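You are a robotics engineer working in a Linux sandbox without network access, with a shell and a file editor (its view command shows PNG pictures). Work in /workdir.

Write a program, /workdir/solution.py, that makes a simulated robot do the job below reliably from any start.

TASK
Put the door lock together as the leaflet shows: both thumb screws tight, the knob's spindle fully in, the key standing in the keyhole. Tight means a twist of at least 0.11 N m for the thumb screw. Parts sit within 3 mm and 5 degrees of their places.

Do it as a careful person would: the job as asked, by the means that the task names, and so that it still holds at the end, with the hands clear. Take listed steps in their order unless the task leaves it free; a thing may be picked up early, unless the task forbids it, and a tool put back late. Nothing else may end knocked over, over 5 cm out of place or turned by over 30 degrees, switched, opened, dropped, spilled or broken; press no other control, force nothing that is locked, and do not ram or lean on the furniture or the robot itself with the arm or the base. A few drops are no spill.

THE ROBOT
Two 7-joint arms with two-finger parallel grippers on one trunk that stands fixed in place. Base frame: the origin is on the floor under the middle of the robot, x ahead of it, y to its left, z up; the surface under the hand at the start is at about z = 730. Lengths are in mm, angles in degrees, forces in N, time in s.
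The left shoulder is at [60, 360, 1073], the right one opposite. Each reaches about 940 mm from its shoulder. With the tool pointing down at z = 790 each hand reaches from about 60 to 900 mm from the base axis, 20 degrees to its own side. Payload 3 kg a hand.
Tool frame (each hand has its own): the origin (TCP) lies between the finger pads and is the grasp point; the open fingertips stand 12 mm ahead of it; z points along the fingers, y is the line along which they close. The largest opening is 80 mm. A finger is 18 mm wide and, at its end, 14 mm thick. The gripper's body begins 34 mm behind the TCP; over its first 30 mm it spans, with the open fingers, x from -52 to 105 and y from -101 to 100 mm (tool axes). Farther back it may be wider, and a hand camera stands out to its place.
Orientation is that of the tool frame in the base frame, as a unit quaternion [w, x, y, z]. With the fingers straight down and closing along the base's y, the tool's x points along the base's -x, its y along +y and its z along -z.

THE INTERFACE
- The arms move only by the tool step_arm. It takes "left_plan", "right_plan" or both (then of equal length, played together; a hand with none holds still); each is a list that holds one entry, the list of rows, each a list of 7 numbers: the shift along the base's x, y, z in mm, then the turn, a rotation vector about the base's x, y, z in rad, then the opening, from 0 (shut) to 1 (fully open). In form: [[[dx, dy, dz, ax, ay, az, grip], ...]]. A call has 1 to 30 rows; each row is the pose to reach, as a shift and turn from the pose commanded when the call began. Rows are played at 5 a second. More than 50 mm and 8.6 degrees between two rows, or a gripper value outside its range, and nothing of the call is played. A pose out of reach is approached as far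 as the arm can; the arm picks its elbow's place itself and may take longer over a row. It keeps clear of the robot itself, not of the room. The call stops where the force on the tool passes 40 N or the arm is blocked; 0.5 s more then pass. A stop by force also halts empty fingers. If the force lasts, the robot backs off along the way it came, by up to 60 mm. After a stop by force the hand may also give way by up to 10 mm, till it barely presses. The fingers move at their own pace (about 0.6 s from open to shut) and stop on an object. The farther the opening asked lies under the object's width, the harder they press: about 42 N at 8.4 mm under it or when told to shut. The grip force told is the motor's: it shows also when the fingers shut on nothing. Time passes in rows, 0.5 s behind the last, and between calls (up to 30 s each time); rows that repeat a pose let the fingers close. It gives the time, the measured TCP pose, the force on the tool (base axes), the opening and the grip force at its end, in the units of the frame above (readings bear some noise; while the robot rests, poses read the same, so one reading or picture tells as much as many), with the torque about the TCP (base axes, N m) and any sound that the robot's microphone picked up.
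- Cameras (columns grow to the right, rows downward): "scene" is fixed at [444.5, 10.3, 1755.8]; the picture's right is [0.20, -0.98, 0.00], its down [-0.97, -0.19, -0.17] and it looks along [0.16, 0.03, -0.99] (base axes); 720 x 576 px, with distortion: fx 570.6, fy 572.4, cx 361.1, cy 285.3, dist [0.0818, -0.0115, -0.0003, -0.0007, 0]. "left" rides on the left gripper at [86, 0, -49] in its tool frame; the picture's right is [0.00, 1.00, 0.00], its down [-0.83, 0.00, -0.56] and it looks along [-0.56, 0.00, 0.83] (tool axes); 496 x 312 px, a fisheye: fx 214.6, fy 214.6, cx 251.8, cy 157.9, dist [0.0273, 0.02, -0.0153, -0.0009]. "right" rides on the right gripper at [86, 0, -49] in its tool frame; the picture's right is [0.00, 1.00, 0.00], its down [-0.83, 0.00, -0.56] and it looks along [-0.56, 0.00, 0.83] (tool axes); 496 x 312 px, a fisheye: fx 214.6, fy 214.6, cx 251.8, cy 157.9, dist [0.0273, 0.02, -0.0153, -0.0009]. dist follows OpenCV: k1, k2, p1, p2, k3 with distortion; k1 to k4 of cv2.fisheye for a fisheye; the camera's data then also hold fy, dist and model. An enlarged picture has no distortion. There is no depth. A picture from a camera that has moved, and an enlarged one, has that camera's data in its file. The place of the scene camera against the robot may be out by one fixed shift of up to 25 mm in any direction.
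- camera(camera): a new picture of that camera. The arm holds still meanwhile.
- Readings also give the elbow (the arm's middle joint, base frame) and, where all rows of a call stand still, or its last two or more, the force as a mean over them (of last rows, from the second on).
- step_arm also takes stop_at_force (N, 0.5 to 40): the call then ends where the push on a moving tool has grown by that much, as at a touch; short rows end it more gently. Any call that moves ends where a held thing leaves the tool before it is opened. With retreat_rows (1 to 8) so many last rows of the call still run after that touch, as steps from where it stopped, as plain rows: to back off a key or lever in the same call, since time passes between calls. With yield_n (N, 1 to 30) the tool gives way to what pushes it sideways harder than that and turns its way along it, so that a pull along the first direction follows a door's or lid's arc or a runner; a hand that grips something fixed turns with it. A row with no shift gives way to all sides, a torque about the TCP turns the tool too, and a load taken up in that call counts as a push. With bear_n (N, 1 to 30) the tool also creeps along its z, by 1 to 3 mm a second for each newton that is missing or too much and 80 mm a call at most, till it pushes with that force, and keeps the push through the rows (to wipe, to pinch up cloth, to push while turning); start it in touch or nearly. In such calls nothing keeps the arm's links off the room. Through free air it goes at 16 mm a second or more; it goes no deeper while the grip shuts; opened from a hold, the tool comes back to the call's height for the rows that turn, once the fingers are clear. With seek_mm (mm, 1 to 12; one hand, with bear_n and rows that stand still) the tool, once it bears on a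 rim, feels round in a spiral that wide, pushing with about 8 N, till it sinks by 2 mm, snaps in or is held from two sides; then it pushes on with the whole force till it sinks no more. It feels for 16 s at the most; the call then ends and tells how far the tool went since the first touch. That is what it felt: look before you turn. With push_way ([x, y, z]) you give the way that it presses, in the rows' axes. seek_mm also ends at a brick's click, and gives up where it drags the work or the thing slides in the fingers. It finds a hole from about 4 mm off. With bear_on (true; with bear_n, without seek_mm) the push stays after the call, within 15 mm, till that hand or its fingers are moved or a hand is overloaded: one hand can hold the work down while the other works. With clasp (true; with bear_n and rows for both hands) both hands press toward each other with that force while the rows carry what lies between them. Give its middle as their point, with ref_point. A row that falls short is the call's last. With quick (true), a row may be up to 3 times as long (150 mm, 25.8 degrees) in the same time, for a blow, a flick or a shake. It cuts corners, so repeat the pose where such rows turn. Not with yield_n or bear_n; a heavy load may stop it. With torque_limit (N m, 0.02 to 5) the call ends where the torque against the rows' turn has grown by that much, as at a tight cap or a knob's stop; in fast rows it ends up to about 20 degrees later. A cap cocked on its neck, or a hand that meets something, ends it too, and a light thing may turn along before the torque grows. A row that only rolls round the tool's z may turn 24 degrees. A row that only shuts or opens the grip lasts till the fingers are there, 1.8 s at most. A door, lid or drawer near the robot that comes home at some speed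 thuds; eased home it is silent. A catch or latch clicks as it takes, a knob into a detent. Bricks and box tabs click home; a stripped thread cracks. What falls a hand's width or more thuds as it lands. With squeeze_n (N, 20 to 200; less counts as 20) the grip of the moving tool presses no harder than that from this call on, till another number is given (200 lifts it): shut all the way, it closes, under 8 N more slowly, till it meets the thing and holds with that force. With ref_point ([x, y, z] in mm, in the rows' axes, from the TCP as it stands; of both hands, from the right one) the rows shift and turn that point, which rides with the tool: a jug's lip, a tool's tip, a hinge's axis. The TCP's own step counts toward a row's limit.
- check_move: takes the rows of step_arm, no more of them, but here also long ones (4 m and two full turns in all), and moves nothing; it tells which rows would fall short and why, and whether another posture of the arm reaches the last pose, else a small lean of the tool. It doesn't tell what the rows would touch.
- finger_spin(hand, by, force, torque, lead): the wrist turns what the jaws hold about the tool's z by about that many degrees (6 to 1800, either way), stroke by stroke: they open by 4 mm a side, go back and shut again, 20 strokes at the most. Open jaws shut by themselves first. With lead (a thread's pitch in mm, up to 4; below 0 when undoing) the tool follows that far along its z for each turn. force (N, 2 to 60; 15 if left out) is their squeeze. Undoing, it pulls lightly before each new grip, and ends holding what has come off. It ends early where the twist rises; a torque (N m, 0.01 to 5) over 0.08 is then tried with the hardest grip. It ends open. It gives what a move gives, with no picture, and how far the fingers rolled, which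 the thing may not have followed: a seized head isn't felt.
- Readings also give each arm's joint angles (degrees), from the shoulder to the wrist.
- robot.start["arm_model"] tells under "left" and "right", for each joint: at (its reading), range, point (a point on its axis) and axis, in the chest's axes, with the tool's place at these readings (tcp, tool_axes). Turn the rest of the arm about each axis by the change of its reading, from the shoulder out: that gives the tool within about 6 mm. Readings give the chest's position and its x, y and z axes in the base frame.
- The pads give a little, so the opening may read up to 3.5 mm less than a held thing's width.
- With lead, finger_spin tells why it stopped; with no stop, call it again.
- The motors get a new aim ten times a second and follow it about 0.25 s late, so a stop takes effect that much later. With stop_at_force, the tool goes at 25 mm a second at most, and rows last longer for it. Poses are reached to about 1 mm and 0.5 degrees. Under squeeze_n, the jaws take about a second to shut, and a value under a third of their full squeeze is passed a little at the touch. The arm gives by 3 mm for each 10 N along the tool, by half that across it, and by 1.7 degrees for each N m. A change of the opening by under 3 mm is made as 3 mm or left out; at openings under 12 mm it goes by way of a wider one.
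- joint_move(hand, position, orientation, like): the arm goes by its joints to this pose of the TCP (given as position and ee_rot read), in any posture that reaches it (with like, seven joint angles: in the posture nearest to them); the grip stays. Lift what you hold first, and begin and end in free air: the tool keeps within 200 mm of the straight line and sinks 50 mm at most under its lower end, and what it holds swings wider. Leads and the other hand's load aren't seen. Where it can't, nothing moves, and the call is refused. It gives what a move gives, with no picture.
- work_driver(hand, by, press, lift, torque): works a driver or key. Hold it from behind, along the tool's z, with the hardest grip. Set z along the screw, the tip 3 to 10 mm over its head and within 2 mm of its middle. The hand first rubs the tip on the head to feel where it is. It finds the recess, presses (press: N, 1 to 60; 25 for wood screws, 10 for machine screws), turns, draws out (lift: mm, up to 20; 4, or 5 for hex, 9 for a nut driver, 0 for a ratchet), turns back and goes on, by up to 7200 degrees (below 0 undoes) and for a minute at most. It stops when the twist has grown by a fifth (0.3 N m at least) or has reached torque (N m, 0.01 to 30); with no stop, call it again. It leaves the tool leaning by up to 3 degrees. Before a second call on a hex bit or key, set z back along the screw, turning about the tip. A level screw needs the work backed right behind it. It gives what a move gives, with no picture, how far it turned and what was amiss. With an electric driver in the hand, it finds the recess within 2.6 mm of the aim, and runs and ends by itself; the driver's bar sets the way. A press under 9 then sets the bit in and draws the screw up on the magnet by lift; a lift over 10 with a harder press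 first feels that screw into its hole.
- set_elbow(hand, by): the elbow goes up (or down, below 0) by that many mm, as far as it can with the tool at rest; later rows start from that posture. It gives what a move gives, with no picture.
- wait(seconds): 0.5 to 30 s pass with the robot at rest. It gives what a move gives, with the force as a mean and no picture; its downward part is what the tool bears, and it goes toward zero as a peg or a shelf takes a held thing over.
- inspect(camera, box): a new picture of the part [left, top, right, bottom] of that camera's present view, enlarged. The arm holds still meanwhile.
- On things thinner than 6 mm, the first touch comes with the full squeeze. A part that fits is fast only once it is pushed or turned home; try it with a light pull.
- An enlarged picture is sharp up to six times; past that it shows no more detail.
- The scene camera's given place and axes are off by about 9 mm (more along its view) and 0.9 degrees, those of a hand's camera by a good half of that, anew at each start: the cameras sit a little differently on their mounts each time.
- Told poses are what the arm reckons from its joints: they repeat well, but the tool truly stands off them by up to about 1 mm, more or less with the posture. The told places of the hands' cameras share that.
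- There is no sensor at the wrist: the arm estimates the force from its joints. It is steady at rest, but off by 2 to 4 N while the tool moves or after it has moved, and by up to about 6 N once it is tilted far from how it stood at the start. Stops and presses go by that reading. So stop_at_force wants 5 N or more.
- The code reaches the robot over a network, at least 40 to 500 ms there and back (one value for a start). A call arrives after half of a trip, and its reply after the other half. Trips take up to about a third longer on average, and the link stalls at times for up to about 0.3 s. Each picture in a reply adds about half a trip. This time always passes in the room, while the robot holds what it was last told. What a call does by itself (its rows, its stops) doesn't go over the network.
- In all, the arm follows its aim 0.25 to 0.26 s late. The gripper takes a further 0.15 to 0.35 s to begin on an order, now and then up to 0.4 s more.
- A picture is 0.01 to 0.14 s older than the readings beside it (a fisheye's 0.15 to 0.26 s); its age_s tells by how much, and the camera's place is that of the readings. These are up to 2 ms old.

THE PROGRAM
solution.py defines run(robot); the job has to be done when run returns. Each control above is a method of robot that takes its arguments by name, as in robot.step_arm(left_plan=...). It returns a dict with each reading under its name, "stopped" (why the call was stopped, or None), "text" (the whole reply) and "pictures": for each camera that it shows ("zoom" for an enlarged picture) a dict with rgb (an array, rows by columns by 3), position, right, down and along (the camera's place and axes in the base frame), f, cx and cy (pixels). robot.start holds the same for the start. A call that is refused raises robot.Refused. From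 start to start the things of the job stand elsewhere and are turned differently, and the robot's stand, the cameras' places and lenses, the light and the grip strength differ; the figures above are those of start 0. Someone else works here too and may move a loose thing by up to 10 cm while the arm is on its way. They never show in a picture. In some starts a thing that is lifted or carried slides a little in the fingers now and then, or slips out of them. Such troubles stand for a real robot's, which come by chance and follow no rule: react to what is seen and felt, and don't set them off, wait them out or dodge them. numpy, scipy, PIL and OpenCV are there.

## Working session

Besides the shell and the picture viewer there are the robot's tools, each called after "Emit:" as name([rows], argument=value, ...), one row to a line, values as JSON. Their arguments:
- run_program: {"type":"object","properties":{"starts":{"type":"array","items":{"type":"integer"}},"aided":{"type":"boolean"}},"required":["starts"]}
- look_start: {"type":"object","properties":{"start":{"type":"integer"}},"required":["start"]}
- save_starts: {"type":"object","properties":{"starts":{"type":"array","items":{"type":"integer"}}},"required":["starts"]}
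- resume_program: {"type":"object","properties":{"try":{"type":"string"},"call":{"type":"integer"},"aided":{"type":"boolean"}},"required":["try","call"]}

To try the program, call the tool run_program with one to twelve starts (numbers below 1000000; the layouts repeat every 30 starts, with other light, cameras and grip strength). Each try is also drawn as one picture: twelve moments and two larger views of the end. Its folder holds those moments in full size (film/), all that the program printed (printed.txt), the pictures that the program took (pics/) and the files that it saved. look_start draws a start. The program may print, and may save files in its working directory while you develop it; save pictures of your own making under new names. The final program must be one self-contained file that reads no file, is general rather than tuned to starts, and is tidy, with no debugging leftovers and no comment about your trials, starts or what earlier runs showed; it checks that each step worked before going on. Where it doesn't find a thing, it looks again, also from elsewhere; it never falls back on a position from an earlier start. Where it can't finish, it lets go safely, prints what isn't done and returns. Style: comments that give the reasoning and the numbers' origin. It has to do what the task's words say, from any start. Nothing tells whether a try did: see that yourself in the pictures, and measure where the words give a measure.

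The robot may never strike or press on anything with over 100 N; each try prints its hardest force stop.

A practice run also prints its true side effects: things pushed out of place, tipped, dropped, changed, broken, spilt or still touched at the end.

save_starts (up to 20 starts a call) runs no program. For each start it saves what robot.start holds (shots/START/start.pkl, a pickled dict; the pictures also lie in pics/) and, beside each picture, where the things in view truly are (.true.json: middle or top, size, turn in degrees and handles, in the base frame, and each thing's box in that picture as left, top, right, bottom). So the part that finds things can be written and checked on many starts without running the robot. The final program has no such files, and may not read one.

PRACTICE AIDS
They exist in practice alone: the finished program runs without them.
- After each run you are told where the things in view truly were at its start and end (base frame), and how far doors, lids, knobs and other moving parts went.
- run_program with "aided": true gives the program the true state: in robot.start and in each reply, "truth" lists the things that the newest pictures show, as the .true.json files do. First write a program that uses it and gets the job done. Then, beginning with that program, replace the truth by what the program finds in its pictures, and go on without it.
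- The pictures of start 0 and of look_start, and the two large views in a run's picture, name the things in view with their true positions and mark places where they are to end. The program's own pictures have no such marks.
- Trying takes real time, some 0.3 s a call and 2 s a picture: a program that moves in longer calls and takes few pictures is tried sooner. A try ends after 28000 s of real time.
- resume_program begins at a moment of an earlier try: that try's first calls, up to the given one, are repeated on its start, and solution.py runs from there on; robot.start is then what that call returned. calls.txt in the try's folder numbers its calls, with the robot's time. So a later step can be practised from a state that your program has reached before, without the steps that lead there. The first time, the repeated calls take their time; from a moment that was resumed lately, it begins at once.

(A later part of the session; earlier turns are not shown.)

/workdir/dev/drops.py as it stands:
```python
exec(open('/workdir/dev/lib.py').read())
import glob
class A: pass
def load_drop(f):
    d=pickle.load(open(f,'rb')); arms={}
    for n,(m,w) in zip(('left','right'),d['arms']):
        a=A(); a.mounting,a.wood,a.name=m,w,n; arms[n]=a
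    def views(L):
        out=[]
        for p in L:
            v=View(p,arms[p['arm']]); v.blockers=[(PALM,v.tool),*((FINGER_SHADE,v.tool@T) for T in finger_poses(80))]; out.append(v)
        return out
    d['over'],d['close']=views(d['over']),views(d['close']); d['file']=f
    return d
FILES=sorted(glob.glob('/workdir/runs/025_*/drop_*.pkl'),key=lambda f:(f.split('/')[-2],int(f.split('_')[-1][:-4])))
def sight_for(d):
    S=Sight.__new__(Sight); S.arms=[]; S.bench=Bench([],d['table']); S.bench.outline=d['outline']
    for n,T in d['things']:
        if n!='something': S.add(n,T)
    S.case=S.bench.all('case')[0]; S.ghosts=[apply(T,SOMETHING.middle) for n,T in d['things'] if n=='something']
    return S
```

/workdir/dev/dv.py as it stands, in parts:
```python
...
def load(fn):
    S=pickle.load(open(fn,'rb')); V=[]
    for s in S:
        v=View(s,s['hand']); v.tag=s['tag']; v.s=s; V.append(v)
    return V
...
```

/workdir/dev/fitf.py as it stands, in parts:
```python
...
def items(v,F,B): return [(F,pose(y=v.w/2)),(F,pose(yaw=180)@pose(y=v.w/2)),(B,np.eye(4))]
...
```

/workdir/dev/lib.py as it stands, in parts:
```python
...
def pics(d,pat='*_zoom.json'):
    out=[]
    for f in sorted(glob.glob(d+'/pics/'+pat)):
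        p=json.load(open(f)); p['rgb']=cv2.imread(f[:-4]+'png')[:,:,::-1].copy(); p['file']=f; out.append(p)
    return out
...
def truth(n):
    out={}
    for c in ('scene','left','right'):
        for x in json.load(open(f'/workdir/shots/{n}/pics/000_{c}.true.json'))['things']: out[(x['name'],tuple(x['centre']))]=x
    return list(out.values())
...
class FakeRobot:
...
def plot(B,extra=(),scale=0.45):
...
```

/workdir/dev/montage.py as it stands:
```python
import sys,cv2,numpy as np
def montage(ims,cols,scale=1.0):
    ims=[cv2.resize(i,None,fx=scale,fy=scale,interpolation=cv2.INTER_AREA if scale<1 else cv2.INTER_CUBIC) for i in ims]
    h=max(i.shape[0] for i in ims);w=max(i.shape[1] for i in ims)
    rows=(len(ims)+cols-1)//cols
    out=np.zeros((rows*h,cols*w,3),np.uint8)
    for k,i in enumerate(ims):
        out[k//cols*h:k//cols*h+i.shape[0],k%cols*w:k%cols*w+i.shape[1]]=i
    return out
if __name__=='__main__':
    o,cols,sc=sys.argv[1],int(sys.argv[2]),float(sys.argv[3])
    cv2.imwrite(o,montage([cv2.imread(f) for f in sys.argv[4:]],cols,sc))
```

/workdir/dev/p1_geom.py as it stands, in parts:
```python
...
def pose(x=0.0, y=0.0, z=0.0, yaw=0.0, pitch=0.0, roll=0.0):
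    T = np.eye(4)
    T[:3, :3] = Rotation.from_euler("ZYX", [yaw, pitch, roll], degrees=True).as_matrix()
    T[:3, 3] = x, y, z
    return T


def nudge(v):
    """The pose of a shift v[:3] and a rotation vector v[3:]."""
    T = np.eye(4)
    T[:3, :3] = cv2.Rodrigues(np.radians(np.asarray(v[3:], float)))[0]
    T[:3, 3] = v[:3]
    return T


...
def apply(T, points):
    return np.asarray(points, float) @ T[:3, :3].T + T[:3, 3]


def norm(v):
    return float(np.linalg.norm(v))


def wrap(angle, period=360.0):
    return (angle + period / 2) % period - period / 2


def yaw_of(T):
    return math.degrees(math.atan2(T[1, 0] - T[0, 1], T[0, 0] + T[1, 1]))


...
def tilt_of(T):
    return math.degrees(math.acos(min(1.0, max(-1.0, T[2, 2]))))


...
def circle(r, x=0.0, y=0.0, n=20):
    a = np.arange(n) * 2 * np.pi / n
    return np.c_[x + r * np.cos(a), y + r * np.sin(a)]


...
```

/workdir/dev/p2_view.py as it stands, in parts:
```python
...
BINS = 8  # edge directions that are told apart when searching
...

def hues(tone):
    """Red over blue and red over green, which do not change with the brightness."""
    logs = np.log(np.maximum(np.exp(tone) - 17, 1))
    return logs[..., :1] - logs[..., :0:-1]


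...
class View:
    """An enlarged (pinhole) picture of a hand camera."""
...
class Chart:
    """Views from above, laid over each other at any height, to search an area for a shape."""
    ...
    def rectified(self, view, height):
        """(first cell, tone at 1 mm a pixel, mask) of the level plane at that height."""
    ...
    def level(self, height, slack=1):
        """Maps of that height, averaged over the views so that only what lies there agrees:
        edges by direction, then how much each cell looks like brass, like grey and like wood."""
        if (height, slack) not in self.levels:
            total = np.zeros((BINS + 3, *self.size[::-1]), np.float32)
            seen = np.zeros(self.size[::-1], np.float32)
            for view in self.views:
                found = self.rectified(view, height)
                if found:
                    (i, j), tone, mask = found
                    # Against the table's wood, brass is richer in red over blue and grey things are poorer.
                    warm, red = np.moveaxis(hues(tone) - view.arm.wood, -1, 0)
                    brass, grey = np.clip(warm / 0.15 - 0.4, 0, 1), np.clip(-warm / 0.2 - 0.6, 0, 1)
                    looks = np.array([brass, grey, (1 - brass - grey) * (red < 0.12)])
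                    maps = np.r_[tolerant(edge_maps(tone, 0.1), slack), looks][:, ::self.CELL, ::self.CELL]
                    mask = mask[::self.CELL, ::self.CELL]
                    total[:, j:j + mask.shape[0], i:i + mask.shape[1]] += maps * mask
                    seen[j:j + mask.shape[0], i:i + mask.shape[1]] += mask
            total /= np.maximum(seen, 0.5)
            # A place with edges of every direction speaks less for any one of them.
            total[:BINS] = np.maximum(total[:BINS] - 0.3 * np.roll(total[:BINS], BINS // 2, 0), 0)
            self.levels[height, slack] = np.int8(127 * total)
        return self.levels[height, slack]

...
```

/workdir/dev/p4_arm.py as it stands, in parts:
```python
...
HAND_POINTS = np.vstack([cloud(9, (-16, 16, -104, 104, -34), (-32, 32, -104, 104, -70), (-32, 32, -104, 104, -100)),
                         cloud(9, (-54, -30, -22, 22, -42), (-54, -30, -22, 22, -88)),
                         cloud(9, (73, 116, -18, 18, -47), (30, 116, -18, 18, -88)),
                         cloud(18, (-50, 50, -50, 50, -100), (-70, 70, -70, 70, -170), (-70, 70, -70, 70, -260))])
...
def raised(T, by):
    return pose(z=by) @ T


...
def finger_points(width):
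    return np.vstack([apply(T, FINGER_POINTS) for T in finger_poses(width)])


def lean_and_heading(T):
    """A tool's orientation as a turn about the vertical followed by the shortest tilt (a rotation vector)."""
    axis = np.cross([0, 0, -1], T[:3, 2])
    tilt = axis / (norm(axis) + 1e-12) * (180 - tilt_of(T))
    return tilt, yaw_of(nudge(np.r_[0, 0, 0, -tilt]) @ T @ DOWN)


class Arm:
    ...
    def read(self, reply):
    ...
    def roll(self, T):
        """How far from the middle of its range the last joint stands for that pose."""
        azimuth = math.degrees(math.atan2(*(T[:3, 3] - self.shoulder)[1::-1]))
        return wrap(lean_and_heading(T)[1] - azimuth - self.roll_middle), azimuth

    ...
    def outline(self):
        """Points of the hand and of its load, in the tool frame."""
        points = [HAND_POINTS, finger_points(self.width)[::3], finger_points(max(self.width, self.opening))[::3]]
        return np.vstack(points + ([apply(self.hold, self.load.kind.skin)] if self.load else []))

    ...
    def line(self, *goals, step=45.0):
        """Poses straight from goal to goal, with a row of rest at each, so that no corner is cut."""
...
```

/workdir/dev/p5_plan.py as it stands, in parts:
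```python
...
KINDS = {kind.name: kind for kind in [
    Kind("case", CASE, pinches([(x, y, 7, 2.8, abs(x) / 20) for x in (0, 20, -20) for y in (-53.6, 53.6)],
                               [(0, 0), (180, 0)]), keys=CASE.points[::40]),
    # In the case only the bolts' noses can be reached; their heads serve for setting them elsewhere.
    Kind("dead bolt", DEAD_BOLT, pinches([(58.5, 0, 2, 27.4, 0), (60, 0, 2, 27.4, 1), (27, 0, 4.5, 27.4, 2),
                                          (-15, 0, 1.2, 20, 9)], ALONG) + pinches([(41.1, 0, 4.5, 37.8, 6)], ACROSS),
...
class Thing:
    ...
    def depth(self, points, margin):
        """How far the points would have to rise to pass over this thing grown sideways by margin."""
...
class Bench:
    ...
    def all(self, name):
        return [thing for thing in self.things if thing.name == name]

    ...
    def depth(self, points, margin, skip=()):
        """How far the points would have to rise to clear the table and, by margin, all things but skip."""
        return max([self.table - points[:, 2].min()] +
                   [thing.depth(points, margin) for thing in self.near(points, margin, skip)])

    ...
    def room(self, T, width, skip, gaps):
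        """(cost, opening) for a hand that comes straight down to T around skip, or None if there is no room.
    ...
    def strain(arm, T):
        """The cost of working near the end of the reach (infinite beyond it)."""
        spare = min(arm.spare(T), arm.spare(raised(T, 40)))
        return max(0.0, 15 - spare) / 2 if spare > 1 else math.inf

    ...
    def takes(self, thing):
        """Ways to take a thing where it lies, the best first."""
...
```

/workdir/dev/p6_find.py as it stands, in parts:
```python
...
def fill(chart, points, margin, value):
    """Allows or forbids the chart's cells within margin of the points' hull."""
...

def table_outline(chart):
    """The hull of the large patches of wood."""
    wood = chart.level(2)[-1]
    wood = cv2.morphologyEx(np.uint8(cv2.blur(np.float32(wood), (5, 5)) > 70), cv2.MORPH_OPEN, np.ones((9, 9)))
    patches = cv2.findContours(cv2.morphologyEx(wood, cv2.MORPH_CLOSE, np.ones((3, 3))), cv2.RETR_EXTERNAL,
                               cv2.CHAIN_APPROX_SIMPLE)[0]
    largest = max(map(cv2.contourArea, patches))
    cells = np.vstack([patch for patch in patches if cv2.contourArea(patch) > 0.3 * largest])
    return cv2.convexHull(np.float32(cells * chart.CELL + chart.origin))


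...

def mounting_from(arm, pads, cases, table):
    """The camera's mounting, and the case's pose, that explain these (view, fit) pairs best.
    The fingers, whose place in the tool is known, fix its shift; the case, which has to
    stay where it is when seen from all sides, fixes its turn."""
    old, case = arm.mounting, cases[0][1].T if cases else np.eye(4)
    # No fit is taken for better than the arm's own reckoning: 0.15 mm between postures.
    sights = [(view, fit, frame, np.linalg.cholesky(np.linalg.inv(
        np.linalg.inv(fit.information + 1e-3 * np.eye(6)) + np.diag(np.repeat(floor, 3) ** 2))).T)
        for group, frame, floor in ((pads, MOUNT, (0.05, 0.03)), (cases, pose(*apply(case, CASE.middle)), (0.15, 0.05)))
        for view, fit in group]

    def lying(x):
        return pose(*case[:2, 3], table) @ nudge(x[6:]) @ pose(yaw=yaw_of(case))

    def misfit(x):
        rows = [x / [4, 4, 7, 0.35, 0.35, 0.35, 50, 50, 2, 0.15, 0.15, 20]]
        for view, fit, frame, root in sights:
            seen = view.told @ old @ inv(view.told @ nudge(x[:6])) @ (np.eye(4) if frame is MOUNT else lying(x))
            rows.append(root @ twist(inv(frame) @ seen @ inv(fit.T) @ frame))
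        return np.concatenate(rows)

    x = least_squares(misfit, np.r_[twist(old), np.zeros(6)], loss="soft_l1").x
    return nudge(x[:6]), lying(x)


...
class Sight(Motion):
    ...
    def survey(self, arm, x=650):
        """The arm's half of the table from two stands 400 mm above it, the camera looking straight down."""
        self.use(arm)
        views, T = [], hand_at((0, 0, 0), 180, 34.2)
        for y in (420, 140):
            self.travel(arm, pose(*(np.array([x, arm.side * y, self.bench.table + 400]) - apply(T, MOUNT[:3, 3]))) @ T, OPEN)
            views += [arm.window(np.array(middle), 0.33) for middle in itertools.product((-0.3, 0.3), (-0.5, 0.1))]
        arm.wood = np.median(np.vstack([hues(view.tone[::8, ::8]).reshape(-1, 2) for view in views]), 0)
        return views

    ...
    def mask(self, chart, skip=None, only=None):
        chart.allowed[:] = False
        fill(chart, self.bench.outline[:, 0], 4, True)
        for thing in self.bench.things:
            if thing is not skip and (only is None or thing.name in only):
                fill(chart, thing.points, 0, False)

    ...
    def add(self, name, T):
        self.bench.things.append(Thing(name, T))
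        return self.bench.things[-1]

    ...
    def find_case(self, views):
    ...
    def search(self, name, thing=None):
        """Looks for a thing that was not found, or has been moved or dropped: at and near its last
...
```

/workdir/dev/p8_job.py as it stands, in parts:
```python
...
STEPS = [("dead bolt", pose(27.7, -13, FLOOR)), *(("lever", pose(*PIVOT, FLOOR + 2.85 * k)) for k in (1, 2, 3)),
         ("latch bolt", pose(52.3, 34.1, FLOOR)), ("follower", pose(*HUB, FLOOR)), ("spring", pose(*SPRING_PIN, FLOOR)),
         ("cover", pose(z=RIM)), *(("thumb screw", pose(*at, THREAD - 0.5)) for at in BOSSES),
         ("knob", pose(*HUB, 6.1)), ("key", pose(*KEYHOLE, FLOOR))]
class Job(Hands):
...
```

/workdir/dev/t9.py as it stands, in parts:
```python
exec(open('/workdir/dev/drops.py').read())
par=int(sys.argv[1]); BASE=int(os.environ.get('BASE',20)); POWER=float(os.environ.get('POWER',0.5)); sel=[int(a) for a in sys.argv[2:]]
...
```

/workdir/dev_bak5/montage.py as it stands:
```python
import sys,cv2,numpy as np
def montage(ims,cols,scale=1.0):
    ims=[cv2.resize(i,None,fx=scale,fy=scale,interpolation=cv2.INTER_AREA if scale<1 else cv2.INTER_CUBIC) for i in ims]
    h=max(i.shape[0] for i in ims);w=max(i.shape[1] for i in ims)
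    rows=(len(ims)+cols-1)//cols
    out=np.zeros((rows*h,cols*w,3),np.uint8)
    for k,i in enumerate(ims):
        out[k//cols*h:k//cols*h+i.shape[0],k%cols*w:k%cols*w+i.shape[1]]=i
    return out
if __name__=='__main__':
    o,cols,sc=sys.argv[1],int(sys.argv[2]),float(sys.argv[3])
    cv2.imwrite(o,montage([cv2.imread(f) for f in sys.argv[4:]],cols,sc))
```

View /workdir/runs/027_start117/film.png

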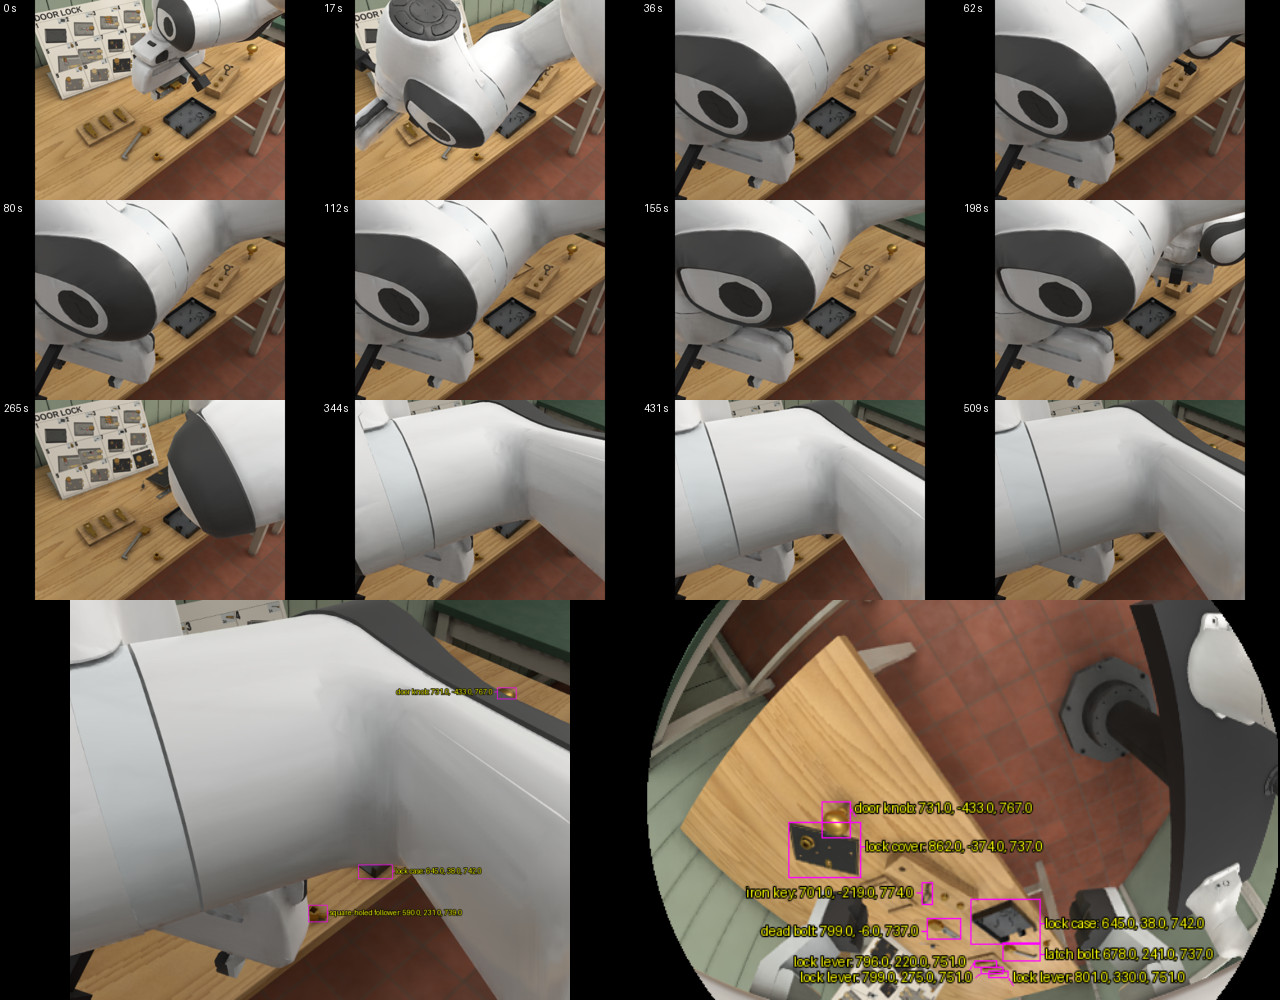

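```bash
cd /workdir && cat > dev/replay.py <<'E'
import re
exec(open('/workdir/dev/lib.py').read())
def log(*a): pass
def save_state(*a): pass
def replay(d,n):
    """Job with the run's mountings, and the first survey's views"""
    S=Job(FakeRobot(n%30)); txt=open(d+'/log.txt').read()
    for a in S.arms:
        a.mounting=nudge([float(x) for x in re.search(rf'calibrated {a.name} \[([^\]]*)\]',txt).group(1).split()])
    P=pics(d); V=[View(p,S.arms[i//11]) for i,p in enumerate(P[:22]) if i%11>=3]
    for a in S.arms: a.wood=np.median(np.vstack([hues(v.tone[::8,::8]).reshape(-1,2) for v in V if v.arm is a]),0)
    return S,V,P
def mosaic(S,V,h=4,area=(480,1000,-680,680)):
    ch=Chart(V,S.bench.table,area); W,H=ch.size*2; tot=np.zeros((H,W,3),np.float32); cnt=np.zeros((H,W),np.float32)
    for v in V:
        r=ch.rectified(v,h)
        if r:
            (i,j),tone,mask=r; tot[2*j:2*j+mask.shape[0],2*i:2*i+mask.shape[1]]+=(np.exp(tone)-25)*mask[...,None]; cnt[2*j:2*j+mask.shape[0],2*i:2*i+mask.shape[1]]+=mask
    return np.uint8(np.clip(tot/np.maximum(cnt,0.5)[...,None],0,255))[:,:,::-1].copy(),ch
E
cat > dev/t11.py <<'E'
exec(open('/workdir/dev/replay.py').read())
S,V,P=replay('runs/027_start117',117)
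c=S.find_case(V); S.case=S.add('case',c[0])
im,ch=mosaic(S,V)
lf=S.bench.all('leaflet')[0]; print('leaflet',lf.T[:3,3],yaw_of(lf.T))
for q in lf.points: cv2.circle(im,tuple(np.int32(q[:2]-ch.origin)),1,(0,0,255),-1)
cv2.polylines(im,[np.int32(S.bench.outline-ch.origin)],True,(0,255,0))
cv2.circle(im,(890-480,52+680),25,(255,0,0))
cv2.imwrite('out/m117.png',cv2.resize(cv2.rotate(im,cv2.ROTATE_90_COUNTERCLOCKWISE)[:,::-1],None,fx=1,fy=1))
print([ (t['name'],t['centre'],t['yaw']) for t in truth(27) if 'leaf' in t['name']])
E
OMP_NUM_THREADS=1 python3 dev/t11.py
```

```text
leaflet [882.09  71.77 730.  ] -0.4067891421760283
[]
```

View /workdir/out/m117.png

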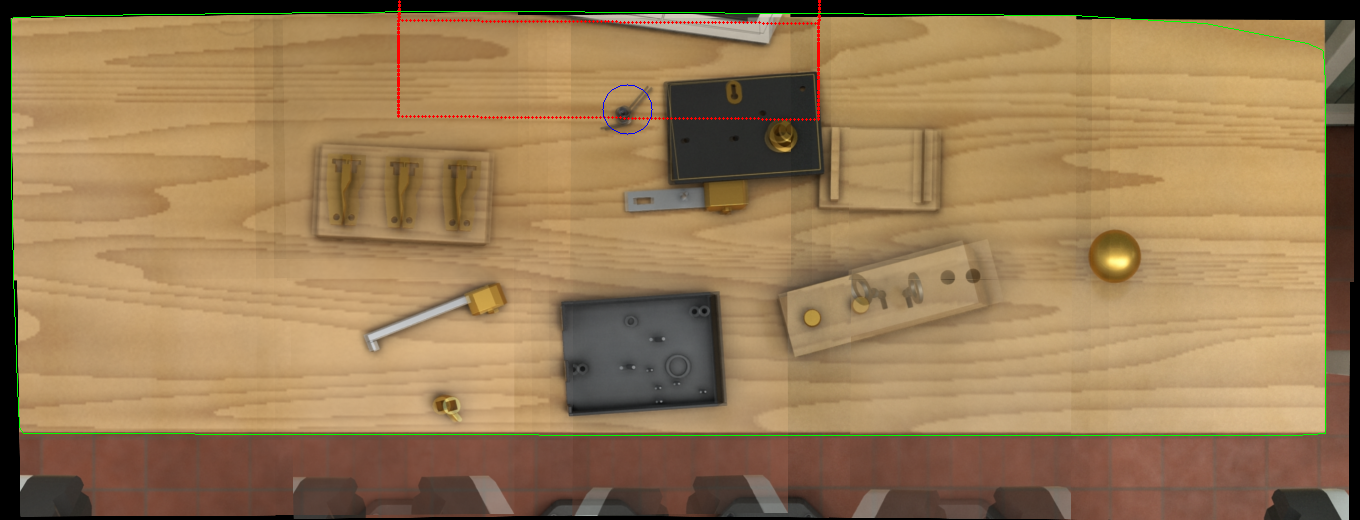

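```bash
cd /workdir && sed -n 250,262p runs/027_start105/calls.txt | cut -c1-300; python3 - <<'E'
import pickle,numpy as np
np.set_printoptions(precision=3,suppress=True,linewidth=200)
s=pickle.load(open('shots/15/start.pkl','rb'))
for k,v in s['arm_model']['left'].items(): print(k,np.array(v) if not isinstance(v,str) else v)
for k,v in s['arm_model']['right'].items(): print(k,np.array(v) if not isinstance(v,str) else v)
print([k for k in s])
E
grep -h 'out of reach' runs/02[0-7]*/log.txt | grep -v 105 | cut -c1-220 | awk '{$1="";$2="";print}' | sort | uniq -c | sort -rn | head -20
```

```text
250 441.4 s inspect
251 441.8 s inspect
252 442.1 s inspect
253 443.9 s step_arm
254 445.8 s step_arm
255 445.9 s inspect
256 446.2 s inspect
257 457.7 s step_arm
258 457.8 s inspect
259 458.8 s step_arm
260 460.3 s step_arm
261 462.3 s step_arm
262 468.2 s step_arm
at [  3.57  -8.39   3.53 131.29   0.65  57.     6.67]
range [[-164.  164.]
 [ -99.   99.]
 [-164.  164.]
 [   6.  174.]
 [-164.  164.]
 [ -33.  179.]
 [-209.  119.]]
point [[ 60.  360.    0. ]
 [ 60.  360.    0. ]
 [ 14.  362.9 312.6]
 [ 95.  352.7 324.6]
 [459.5 308.8 185.2]
 [459.5 308.8 185.2]
 [547.1 298.4  78.4]]
axis [[ 0.     0.    -1.   ]
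 [ 0.062  0.998  0.   ]
 [ 0.146 -0.009 -0.989]
 [ 0.123  0.992  0.009]
 [-0.834  0.098  0.543]
 [ 0.117  0.993 -0.001]
 [-0.001  0.001  1.   ]]
slides [False False False False False False False]
tcp [547.2 298.4 -21.6]
tool_axes [[-1.     0.001 -0.001]
 [ 0.001  1.    -0.001]
 [ 0.001 -0.001 -1.   ]]
at [  9.73   5.03   5.46 116.19  -0.59  58.82  15.56]
range [[-164.  164.]
 [ -99.   99.]
 [-164.  164.]
 [   6.  174.]
 [-164.  164.]
 [ -33.  179.]
 [-209.  119.]]
point [[  60.  -360.     0. ]
 [  60.  -360.     0. ]
 [  87.3 -355.3  314.8]
 [ 166.6 -333.7  307.6]
 [ 524.6 -235.6  179.3]
 [ 524.6 -235.6  179.3]
 [ 609.4 -212.1   72.2]]
axis [[ 0.     0.     1.   ]
 [-0.169  0.986  0.   ]
 [ 0.086  0.015  0.996]
 [-0.262  0.965  0.008]
 [ 0.825  0.228 -0.518]
 [-0.267  0.964 -0.001]
 [-0.    -0.001 -1.   ]]
slides [False False False False False False False]
tcp [ 609.4 -212.2  -27.8]
tool_axes [[-1.     0.001  0.   ]
 [ 0.001  1.    -0.001]
 [-0.    -0.001 -1.   ]]
['stopped', 'text', 't', 'left_position', 'left_ee_rot', 'left_contact_force', 'left_torque', 'left_grip_width', 'left_gripper_force', 'left_joint angles', 'left_elbow', 'right_position', 'right_ee_rot', 'right_contact_force', 'right_torque', 'right_grip_width', 'right_gripper_force', 'right_joint angles', 'right_elbow', 'chest position', 'chest axes', 'pictures', 'arm_model']
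      3   ! step_arm {} left hand out of reach, approached as far as the arm can: row 1 (row 1: joint 1, 7 at its end (1 is at the shoulder); short by 23.0 mm and 1.0 degrees)
      1   ! step_arm {} right hand out of reach, approached as far as the arm can: row 2 (row 2: the arm is stretched; short by 6.0 mm and 1.0 degrees)
      1   ! step_arm {} left hand out of reach, approached as far as the arm can: row 2 (row 2: joint 1, 3, 7 at its end (1 is at the shoulder); short by 44.0 mm and 2.0 degrees)
      1   ! step_arm {} left hand out of reach, approached as far as the arm can: row 2 (row 2: joint 1, 3, 7 at its end (1 is at the shoulder); short by 44.0 mm and 1.0 degrees)
      1   ! step_arm {} left hand out of reach, approached as far as the arm can: row 17 (row 17: joint 1, 7 at its end (1 is at the shoulder); short by 1.0 mm and 3.0 degrees)
      1   ! step_arm {} left hand out of reach, approached as far as the arm can: row 1 (row 1: joint 1, 7 at its end (1 is at the shoulder); short by 22.0 mm and 1.0 degrees)
      1   ! step_arm {} left hand out of reach, approached as far as the arm can: row 1 (row 1: joint 1, 7 at its end (1 is at the shoulder); short by 12.0 mm and 1.0 degrees)
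      1   ! step_arm {} left hand out of reach, approached as far as the arm can: row 1 (row 1: joint 1, 7 at its end (1 is at the shoulder); short by 10.0 mm and 1.0 degrees)
      1   ! step_arm {} left hand out of reach, approached as far as the arm can: row 1 (row 1: joint 1, 3, 7 at its end (1 is at the shoulder); short by 12.0 mm and 1.0 degrees)
```

```bash
cd /workdir && cat > dev/t12.py <<'E'
exec(open('/workdir/dev/replay.py').read())
def from_state(d,n,k):
    S=Job(FakeRobot(n%30)); st=pickle.load(open(f'{d}/state_{k}.pkl','rb'))
    S.bench.table,S.bench.outline=st['table'],st['outline']
    for name,T,seat in st['things']: S.add(name,T).seat=seat
    S.case=S.bench.all('case')[0]; S.done=k; return S
if __name__=='__main__':
    S=from_state('runs/027_start99',99,1); B=S.bench
    cv2.imwrite('out/p99.png',plot(B,scale=0.8))
    goal=S.case.T@STEPS[1][1]
    for t in B.all('lever'):
        tk=B.takes(t); print(t.T[:3,3],yaw_of(t.T),tilt_of(t.T),len(tk),[(m.arm.name[0],round(m.cost,1)) for m in tk[:6]])
    for g in KINDS['lever'].grasps:
        for drop in (0.5,2.5):
            T=raised(goal,drop)@g.T
            print(np.round(g.T[:3,3],1),np.round(np.r_[lean_and_heading(g.T)]),drop,[round(B.strain(a,T),1) for a in S.arms],B.room(T,g.width,[t],(1.5,1.2,1)),[(o.name,round(o.depth(apply(T,np.r_[HAND_POINTS,finger_points(g.width+2)]),1),1)) for o in B.things if o.depth(apply(T,np.r_[HAND_POINTS,finger_points(g.width+2)]),1)>-1]) if g.cost<5 else 0
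E
OMP_NUM_THREADS=1 python3 dev/t12.py
```

```text
[711.9  438.57 749.81] 4.115495252911372 0.023787346200351375 0 []
[716.17 383.53 749.4 ] 4.168959088128822 0.05462000996760651 0 []
[720.4  328.39 749.53] 4.288802694725762 0.06356126523215602 0 []
[47.   0.  10.8] [ 0. -0.  0.  0.] 0.5 [inf, 0.0] (4, 23.8) []
[47.   0.  10.8] [ 0. -0.  0.  0.] 2.5 [inf, 0.0] (0, 24.8) []
[47.  -0.  10.8] [  0.   0.   0. 180.] 0.5 [0.0, inf] (4, 23.8) []
[47.  -0.  10.8] [  0.   0.   0. 180.] 2.5 [0.0, inf] (0, 24.8) []
[52.   0.  10.8] [ 0. -0.  0.  0.] 0.5 [inf, 0.0] (4, 23.8) []
[52.   0.  10.8] [ 0. -0.  0.  0.] 2.5 [inf, 0.0] (0, 24.8) []
[52.  -0.  10.8] [  0.   0.   0. 180.] 0.5 [0.0, inf] (4, 23.8) []
[52.  -0.  10.8] [  0.   0.   0. 180.] 2.5 [0.0, inf] (0, 24.8) []
[48.3  0.  12.7] [ 0. 15.  0.  0.] 0.5 [inf, 1.1] (4, 23.8) []
[48.3  0.  12.7] [ 0. 15.  0.  0.] 2.5 [inf, 0.9] (1.5, 24.2) []
[45.7  0.  12.7] [  0. -15.   0.   0.] 0.5 [inf, 0.0] (4, 23.8) []
[45.7  0.  12.7] [  0. -15.   0.   0.] 2.5 [inf, 0.0] (1.5, 24.2) []
```

```bash
cd /workdir && cat > dev/t13.py <<'E'
__name__='x';exec(open('/workdir/dev/t12.py').read())
S=from_state('runs/027_start99',99,1); B=S.bench
for t in B.things: print(t.name,t.T[:3,3],round(yaw_of(t.T)),round(tilt_of(t.T),1))
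t=B.all('lever')[1]
for g in KINDS['lever'].grasps:
    T=t.T@g.T; p=apply(T,np.r_[HAND_POINTS,finger_points(g.width+4)])
    print(np.round(g.T[:3,3],1),np.round(np.r_[lean_and_heading(g.T)]),[round(B.strain(a,T),1) for a in S.arms],B.room(T,g.width,[t],(4.5,3,2)),[(o.name,round(o.depth(p,1),1)) for o in B.things if o.depth(p,1)>-1]) if g.cost<7 else 0
E
OMP_NUM_THREADS=1 python3 dev/t13.py | cut -c1-200
```

```text
leaflet [784.02 219.65 730.01] 30 0.0
case [635.32  75.1  729.83] 90 0.1
cover [ 812.61 -199.35  743.  ] 113 9.5
screw holder [ 680.68 -184.25  729.19] -93 0.2
thumb screw [ 683.69 -107.93  756.12] -93 0.2
thumb screw [ 681.86 -152.95  756.17] -93 0.2
key [ 680.   -199.23  735.21] -93 0.2
lever holder [746.76 385.03 729.77] -86 0.0
lever [711.9  438.57 749.81] 4 0.0
lever [716.17 383.53 749.4 ] 4 0.1
lever [720.4  328.39 749.53] 4 0.1
knob [ 722.71 -339.05  729.98] 0 0.1
dead bolt [647.95 102.72 732.57] 90 0.1
latch bolt [614.1  268.05 729.79] 180 0.0
follower [676.12 -33.78 730.4 ] -72 0.0
spring [583.8  -91.67 729.99] -163 0.0
cover holder [ 813.58 -122.76  730.27] -73 0.1
[47.   0.  10.8] [ 0. -0.  0.  0.] [0.0, inf] None [('leaflet', np.float64(223.0))]
[47.  -0.  10.8] [  0.   0.   0. 180.] [0.0, inf] None [('leaflet', np.float64(223.0))]
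[52.   0.  10.8] [ 0. -0.  0.  0.] [0.0, inf] None [('leaflet', np.float64(237.4))]
[52.  -0.  10.8] [  0.   0.   0. 180.] [0.0, inf] None [('leaflet', np.float64(237.4))]
[48.3  0.  12.7] [ 0. 15.  0.  0.] [0.0, inf] None [('leaflet', np.float64(218.5))]
[45.7  0.  12.7] [  0. -15.   0.   0.] [0.0, inf] None [('leaflet', np.float64(223.2))]
[45.7  0.  12.7] [ -0. -15.  -0. 180.] [0.0, inf] None [('leaflet', np.float64(223.2))]
[48.3 -0.  12.7] [  0.  15.   0. 180.] [0.0, inf] None [('leaflet', np.float64(218.5))]
[53.3  0.  12.7] [ 0. 15.  0.  0.] [0.0, inf] None [('leaflet', np.float64(229.9))]
[50.7  0.  12.7] [  0. -15.   0.   0.] [0.0, inf] None [('leaflet', np.float64(232.7))]
[44.7  0.  13.6] [  0. -27.   0.   0.] [0.0, inf] None [('leaflet', np.float64(219.6))]
[49.5  0.  13.7] [ 0. 30.  0.  0.] [inf, inf] None [('leaflet', np.float64(225.3))]
[47.   0.  12.9] [ 0. -0.  0.  0.] [0.0, inf] None [('leaflet', np.float64(220.9))]
[50.7  0.  12.7] [ -0. -15.  -0. 180.] [0.0, inf] None [('leaflet', np.float64(232.7))]
[53.3 -0.  12.7] [  0.  15.   0. 180.] [0.0, inf] None [('leaflet', np.float64(229.9))]
[49.3 -0.  13.6] [  0.  27.   0. 180.] [inf, inf] None [('leaflet', np.float64(224.6))]
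[49.7  0.  13.6] [  0. -27.   0.   0.] [0.0, inf] None [('leaflet', np.float64(234.0))]
```

View /workdir/out/p99.png

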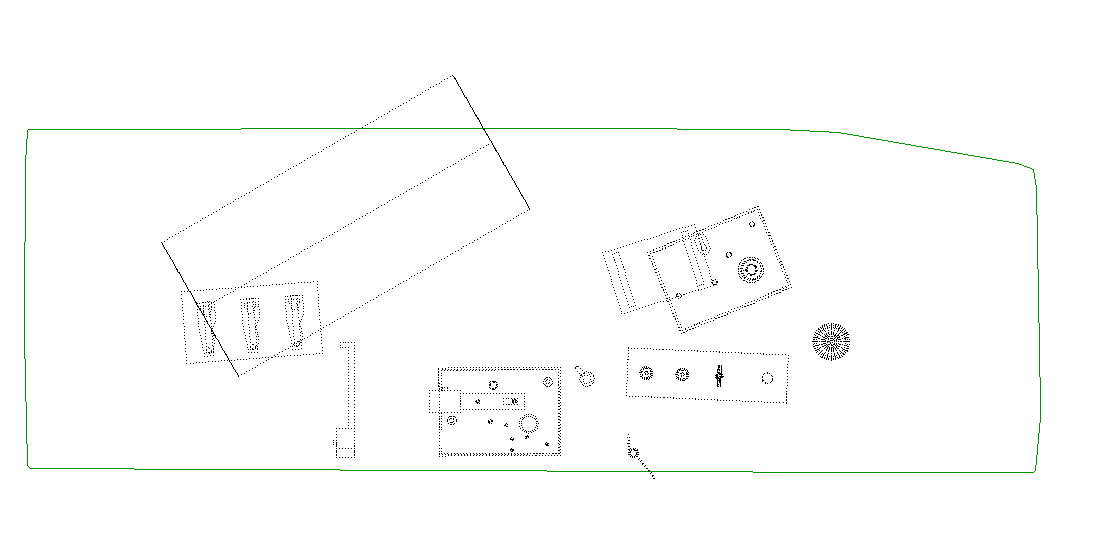

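```bash
cd /workdir && python3 - <<'E'
import re
p='dev/p2_view.py'; s=open(p).read()
s=s.replace('''edges by direction, then how much each cell looks like brass, like grey and like wood."""''','''edges by direction, then how much each cell looks like brass, grey, wood and paper."""''')
s=s.replace("total = np.zeros((BINS + 3, *self.size[::-1]), np.float32)","total = np.zeros((BINS + 4, *self.size[::-1]), np.float32)")
s=s.replace('''                    warm, red = np.moveaxis(hues(tone) - view.arm.wood, -1, 0)
''','''                    # Paper is grey too, but brighter in blue than the wood.
                    warm, red, blue = np.moveaxis(colour(tone) - view.arm.wood, -1, 0)
''')
s=s.replace("looks = np.array([brass, grey, (1 - brass - grey) * (red < 0.12)])","looks = np.array([brass, grey, (1 - brass - grey) * (red < 0.12), grey * (blue > -0.2)])")
s=s.replace('''def hues(tone):
    """Red over blue and red over green, which do not change with the brightness."""
    logs = np.log(np.maximum(np.exp(tone) - 17, 1))
    return logs[..., :1] - logs[..., :0:-1]
''','''def colour(tone):
    """Red over blue and red over green, which do not change with the brightness, and blue itself."""
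    logs = np.log(np.maximum(np.exp(tone) - 17, 1))
    return np.dstack([logs[..., :1] - logs[..., :0:-1], logs[..., 2]])
''')
open(p,'w').write(s)
p='dev/p6_find.py'; s=open(p).read()
s=s.replace("np.vstack([hues(view.tone[::8, ::8]).reshape(-1, 2) for view in views])","np.vstack([colour(view.tone[::8, ::8]).reshape(-1, 3) for view in views])")
a=s.index("def table_outline"); b=s.index("def mounting_from")
s=s[:a]+'''def patches(chart, look, thinnest):
    """The outlines of the chart's patches of one look, without those under so many cells wide; the largest first."""
    mask = np.uint8(cv2.blur(np.float32(look), (5, 5)) > 70)
    mask = cv2.morphologyEx(cv2.morphologyEx(mask, cv2.MORPH_OPEN, np.ones((thinnest,) * 2)), cv2.MORPH_CLOSE, np.ones((3, 3)))
    lines = cv2.findContours(mask, cv2.RETR_EXTERNAL, cv2.CHAIN_APPROX_SIMPLE)[0]
    return sorted((np.float32(line * chart.CELL + chart.origin) for line in lines), key=cv2.contourArea, reverse=True)


def table_outline(chart):
    """The hull of the large patches of wood."""
    wood = patches(chart, chart.level(2)[-2], 9)
    return cv2.convexHull(np.vstack([line for line in wood if cv2.contourArea(line) > 0.3 * cv2.contourArea(wood[0])]))


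def find_leaflet(chart, outline):
    """The leaflet stands at the back and faces the robot: its foot is the near side of the paper
    that reaches the far end of the table's outline. If there is none, it stands beyond that."""
    chart.allowed[:] = False
    fill(chart, np.r_[outline[:, 0], outline[:, 0] + (40, 0)], 0, True)
    far = outline[..., 0].max()
    paper = [line for line in patches(chart, chart.level(2)[-1] * chart.allowed, 2) if line[..., 0].max() > far - 30]
    if not paper or cv2.contourArea(paper[0]) < 300:
        return pose(far, 0, chart.table)
    hull = cv2.approxPolyDP(cv2.convexHull(paper[0]), 3, True)[:, 0]
    corner, other = sorted(max(zip(hull, np.roll(hull, -1, 0)), key=lambda side: side[0][1] - side[1][1]), key=lambda end: end[0])
    run = (other - corner) / norm(other - corner)
    return pose(*(corner + 210 * run), chart.table, wrap(math.degrees(math.atan2(run[1], run[0])) - 90, 180))


'''+s[b:]
open(p,'w').write(s)
for p in ('dev/lib.py','dev/replay.py','dev/drops.py'):
    s=open(p).read(); s=s.replace("hues(v.tone[::8,::8]).reshape(-1,2)","colour(v.tone[::8,::8]).reshape(-1,3)"); open(p,'w').write(s)
E
grep -n "hues" dev/*.py | head; sed -i 's/self.wood = None  # the table.s hues in this camera/self.wood = None  # the table'"'"'s colour in this camera/' dev/p4_arm.py
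cat > dev/t11.py <<'E'
exec(open('/workdir/dev/replay.py').read())
ims=[]
def one(S,V,tag):
    im,ch=mosaic(S,V,2); ol=table_outline(ch); T=find_leaflet(ch,ol)
    pap=cv2.resize(np.uint8(ch.level(2)[-1]>60),None,fx=2,fy=2)>0; im[pap]=im[pap]//2+np.uint8([120,0,120])
    cv2.polylines(im,[np.int32(apply(T,[(0,-210,0),(0,210,0),(193,210,0),(193,-210,0)])[:,:2]-ch.origin)],True,(0,0,255),2)
    cv2.polylines(im,[np.int32(ol-ch.origin)],True,(0,255,0),2)
    im=cv2.resize(cv2.rotate(im[:,240:],cv2.ROTATE_90_COUNTERCLOCKWISE)[:,::-1],None,fx=0.4,fy=0.4,interpolation=cv2.INTER_AREA); cv2.putText(im,tag,(5,100),0,0.5,(255,0,0),2); ims.append(im)
for d in sorted(glob.glob('runs/02[3-7]_*')):
    try: S,V,P=replay(d,int(d.split('start')[1]))
    except Exception as e: print(d,e); continue
    for a in S.arms: a.mounting[:3,:3]=np.eye(3)
    one(S,V,d[5:])
while len(ims)%3: ims.append(ims[0]*0)
cv2.imwrite('out/leaf.png',np.vstack([np.hstack(ims[i:i+3]) for i in range(0,len(ims),3)]))
E
sed -i 's/P=pics(d); V=/P=pics(d,"0[0-4]?_zoom.json"); V=/' dev/replay.py; OMP_NUM_THREADS=1 timeout 550 python3 dev/t11.py
```

```text
dev/p4_arm.py:76:        self.wood = None  # the table's hues in this camera
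```

View /workdir/out/leaf.png

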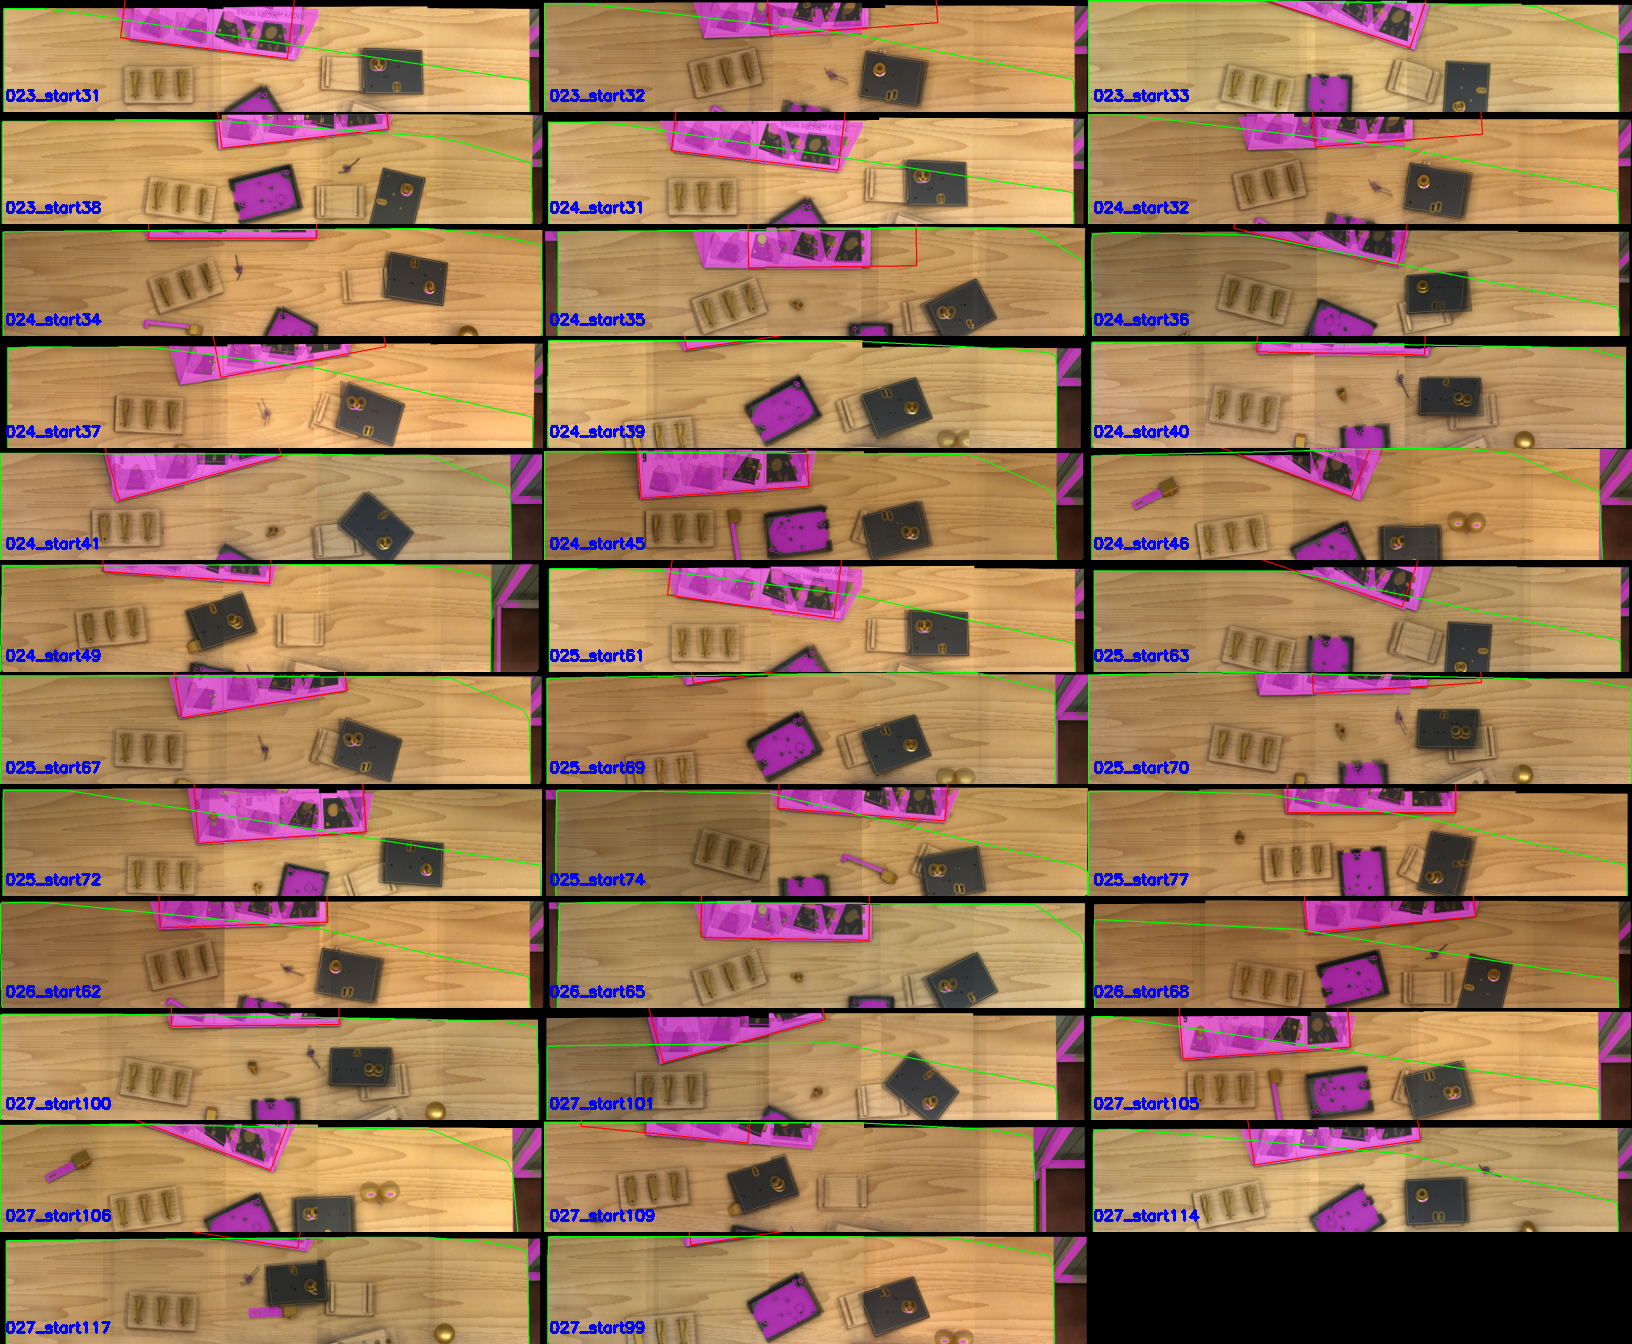

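```bash
cd /workdir && cat > dev/t14.py <<'E'
exec(open('/workdir/dev/replay.py').read())
ims=[]
for d in ['runs/023_start31','runs/026_start68','runs/027_start101']:
    S,V,P=replay(d,int(d.split('start')[1])); im,ch=mosaic(S,V,2); L=ch.level(2)
    f=lambda m:cv2.rotate(m,cv2.ROTATE_90_COUNTERCLOCKWISE)[:,::-1]
    ims.append(np.hstack([f(cv2.resize(im,None,fx=.5,fy=.5)),f(np.uint8(np.dstack([L[-3],L[-2],L[-4]]))*2)]))
cv2.imwrite('out/wood.png',np.vstack(ims))
E
OMP_NUM_THREADS=1 python3 dev/t14.py
```

```text
(no output)
```

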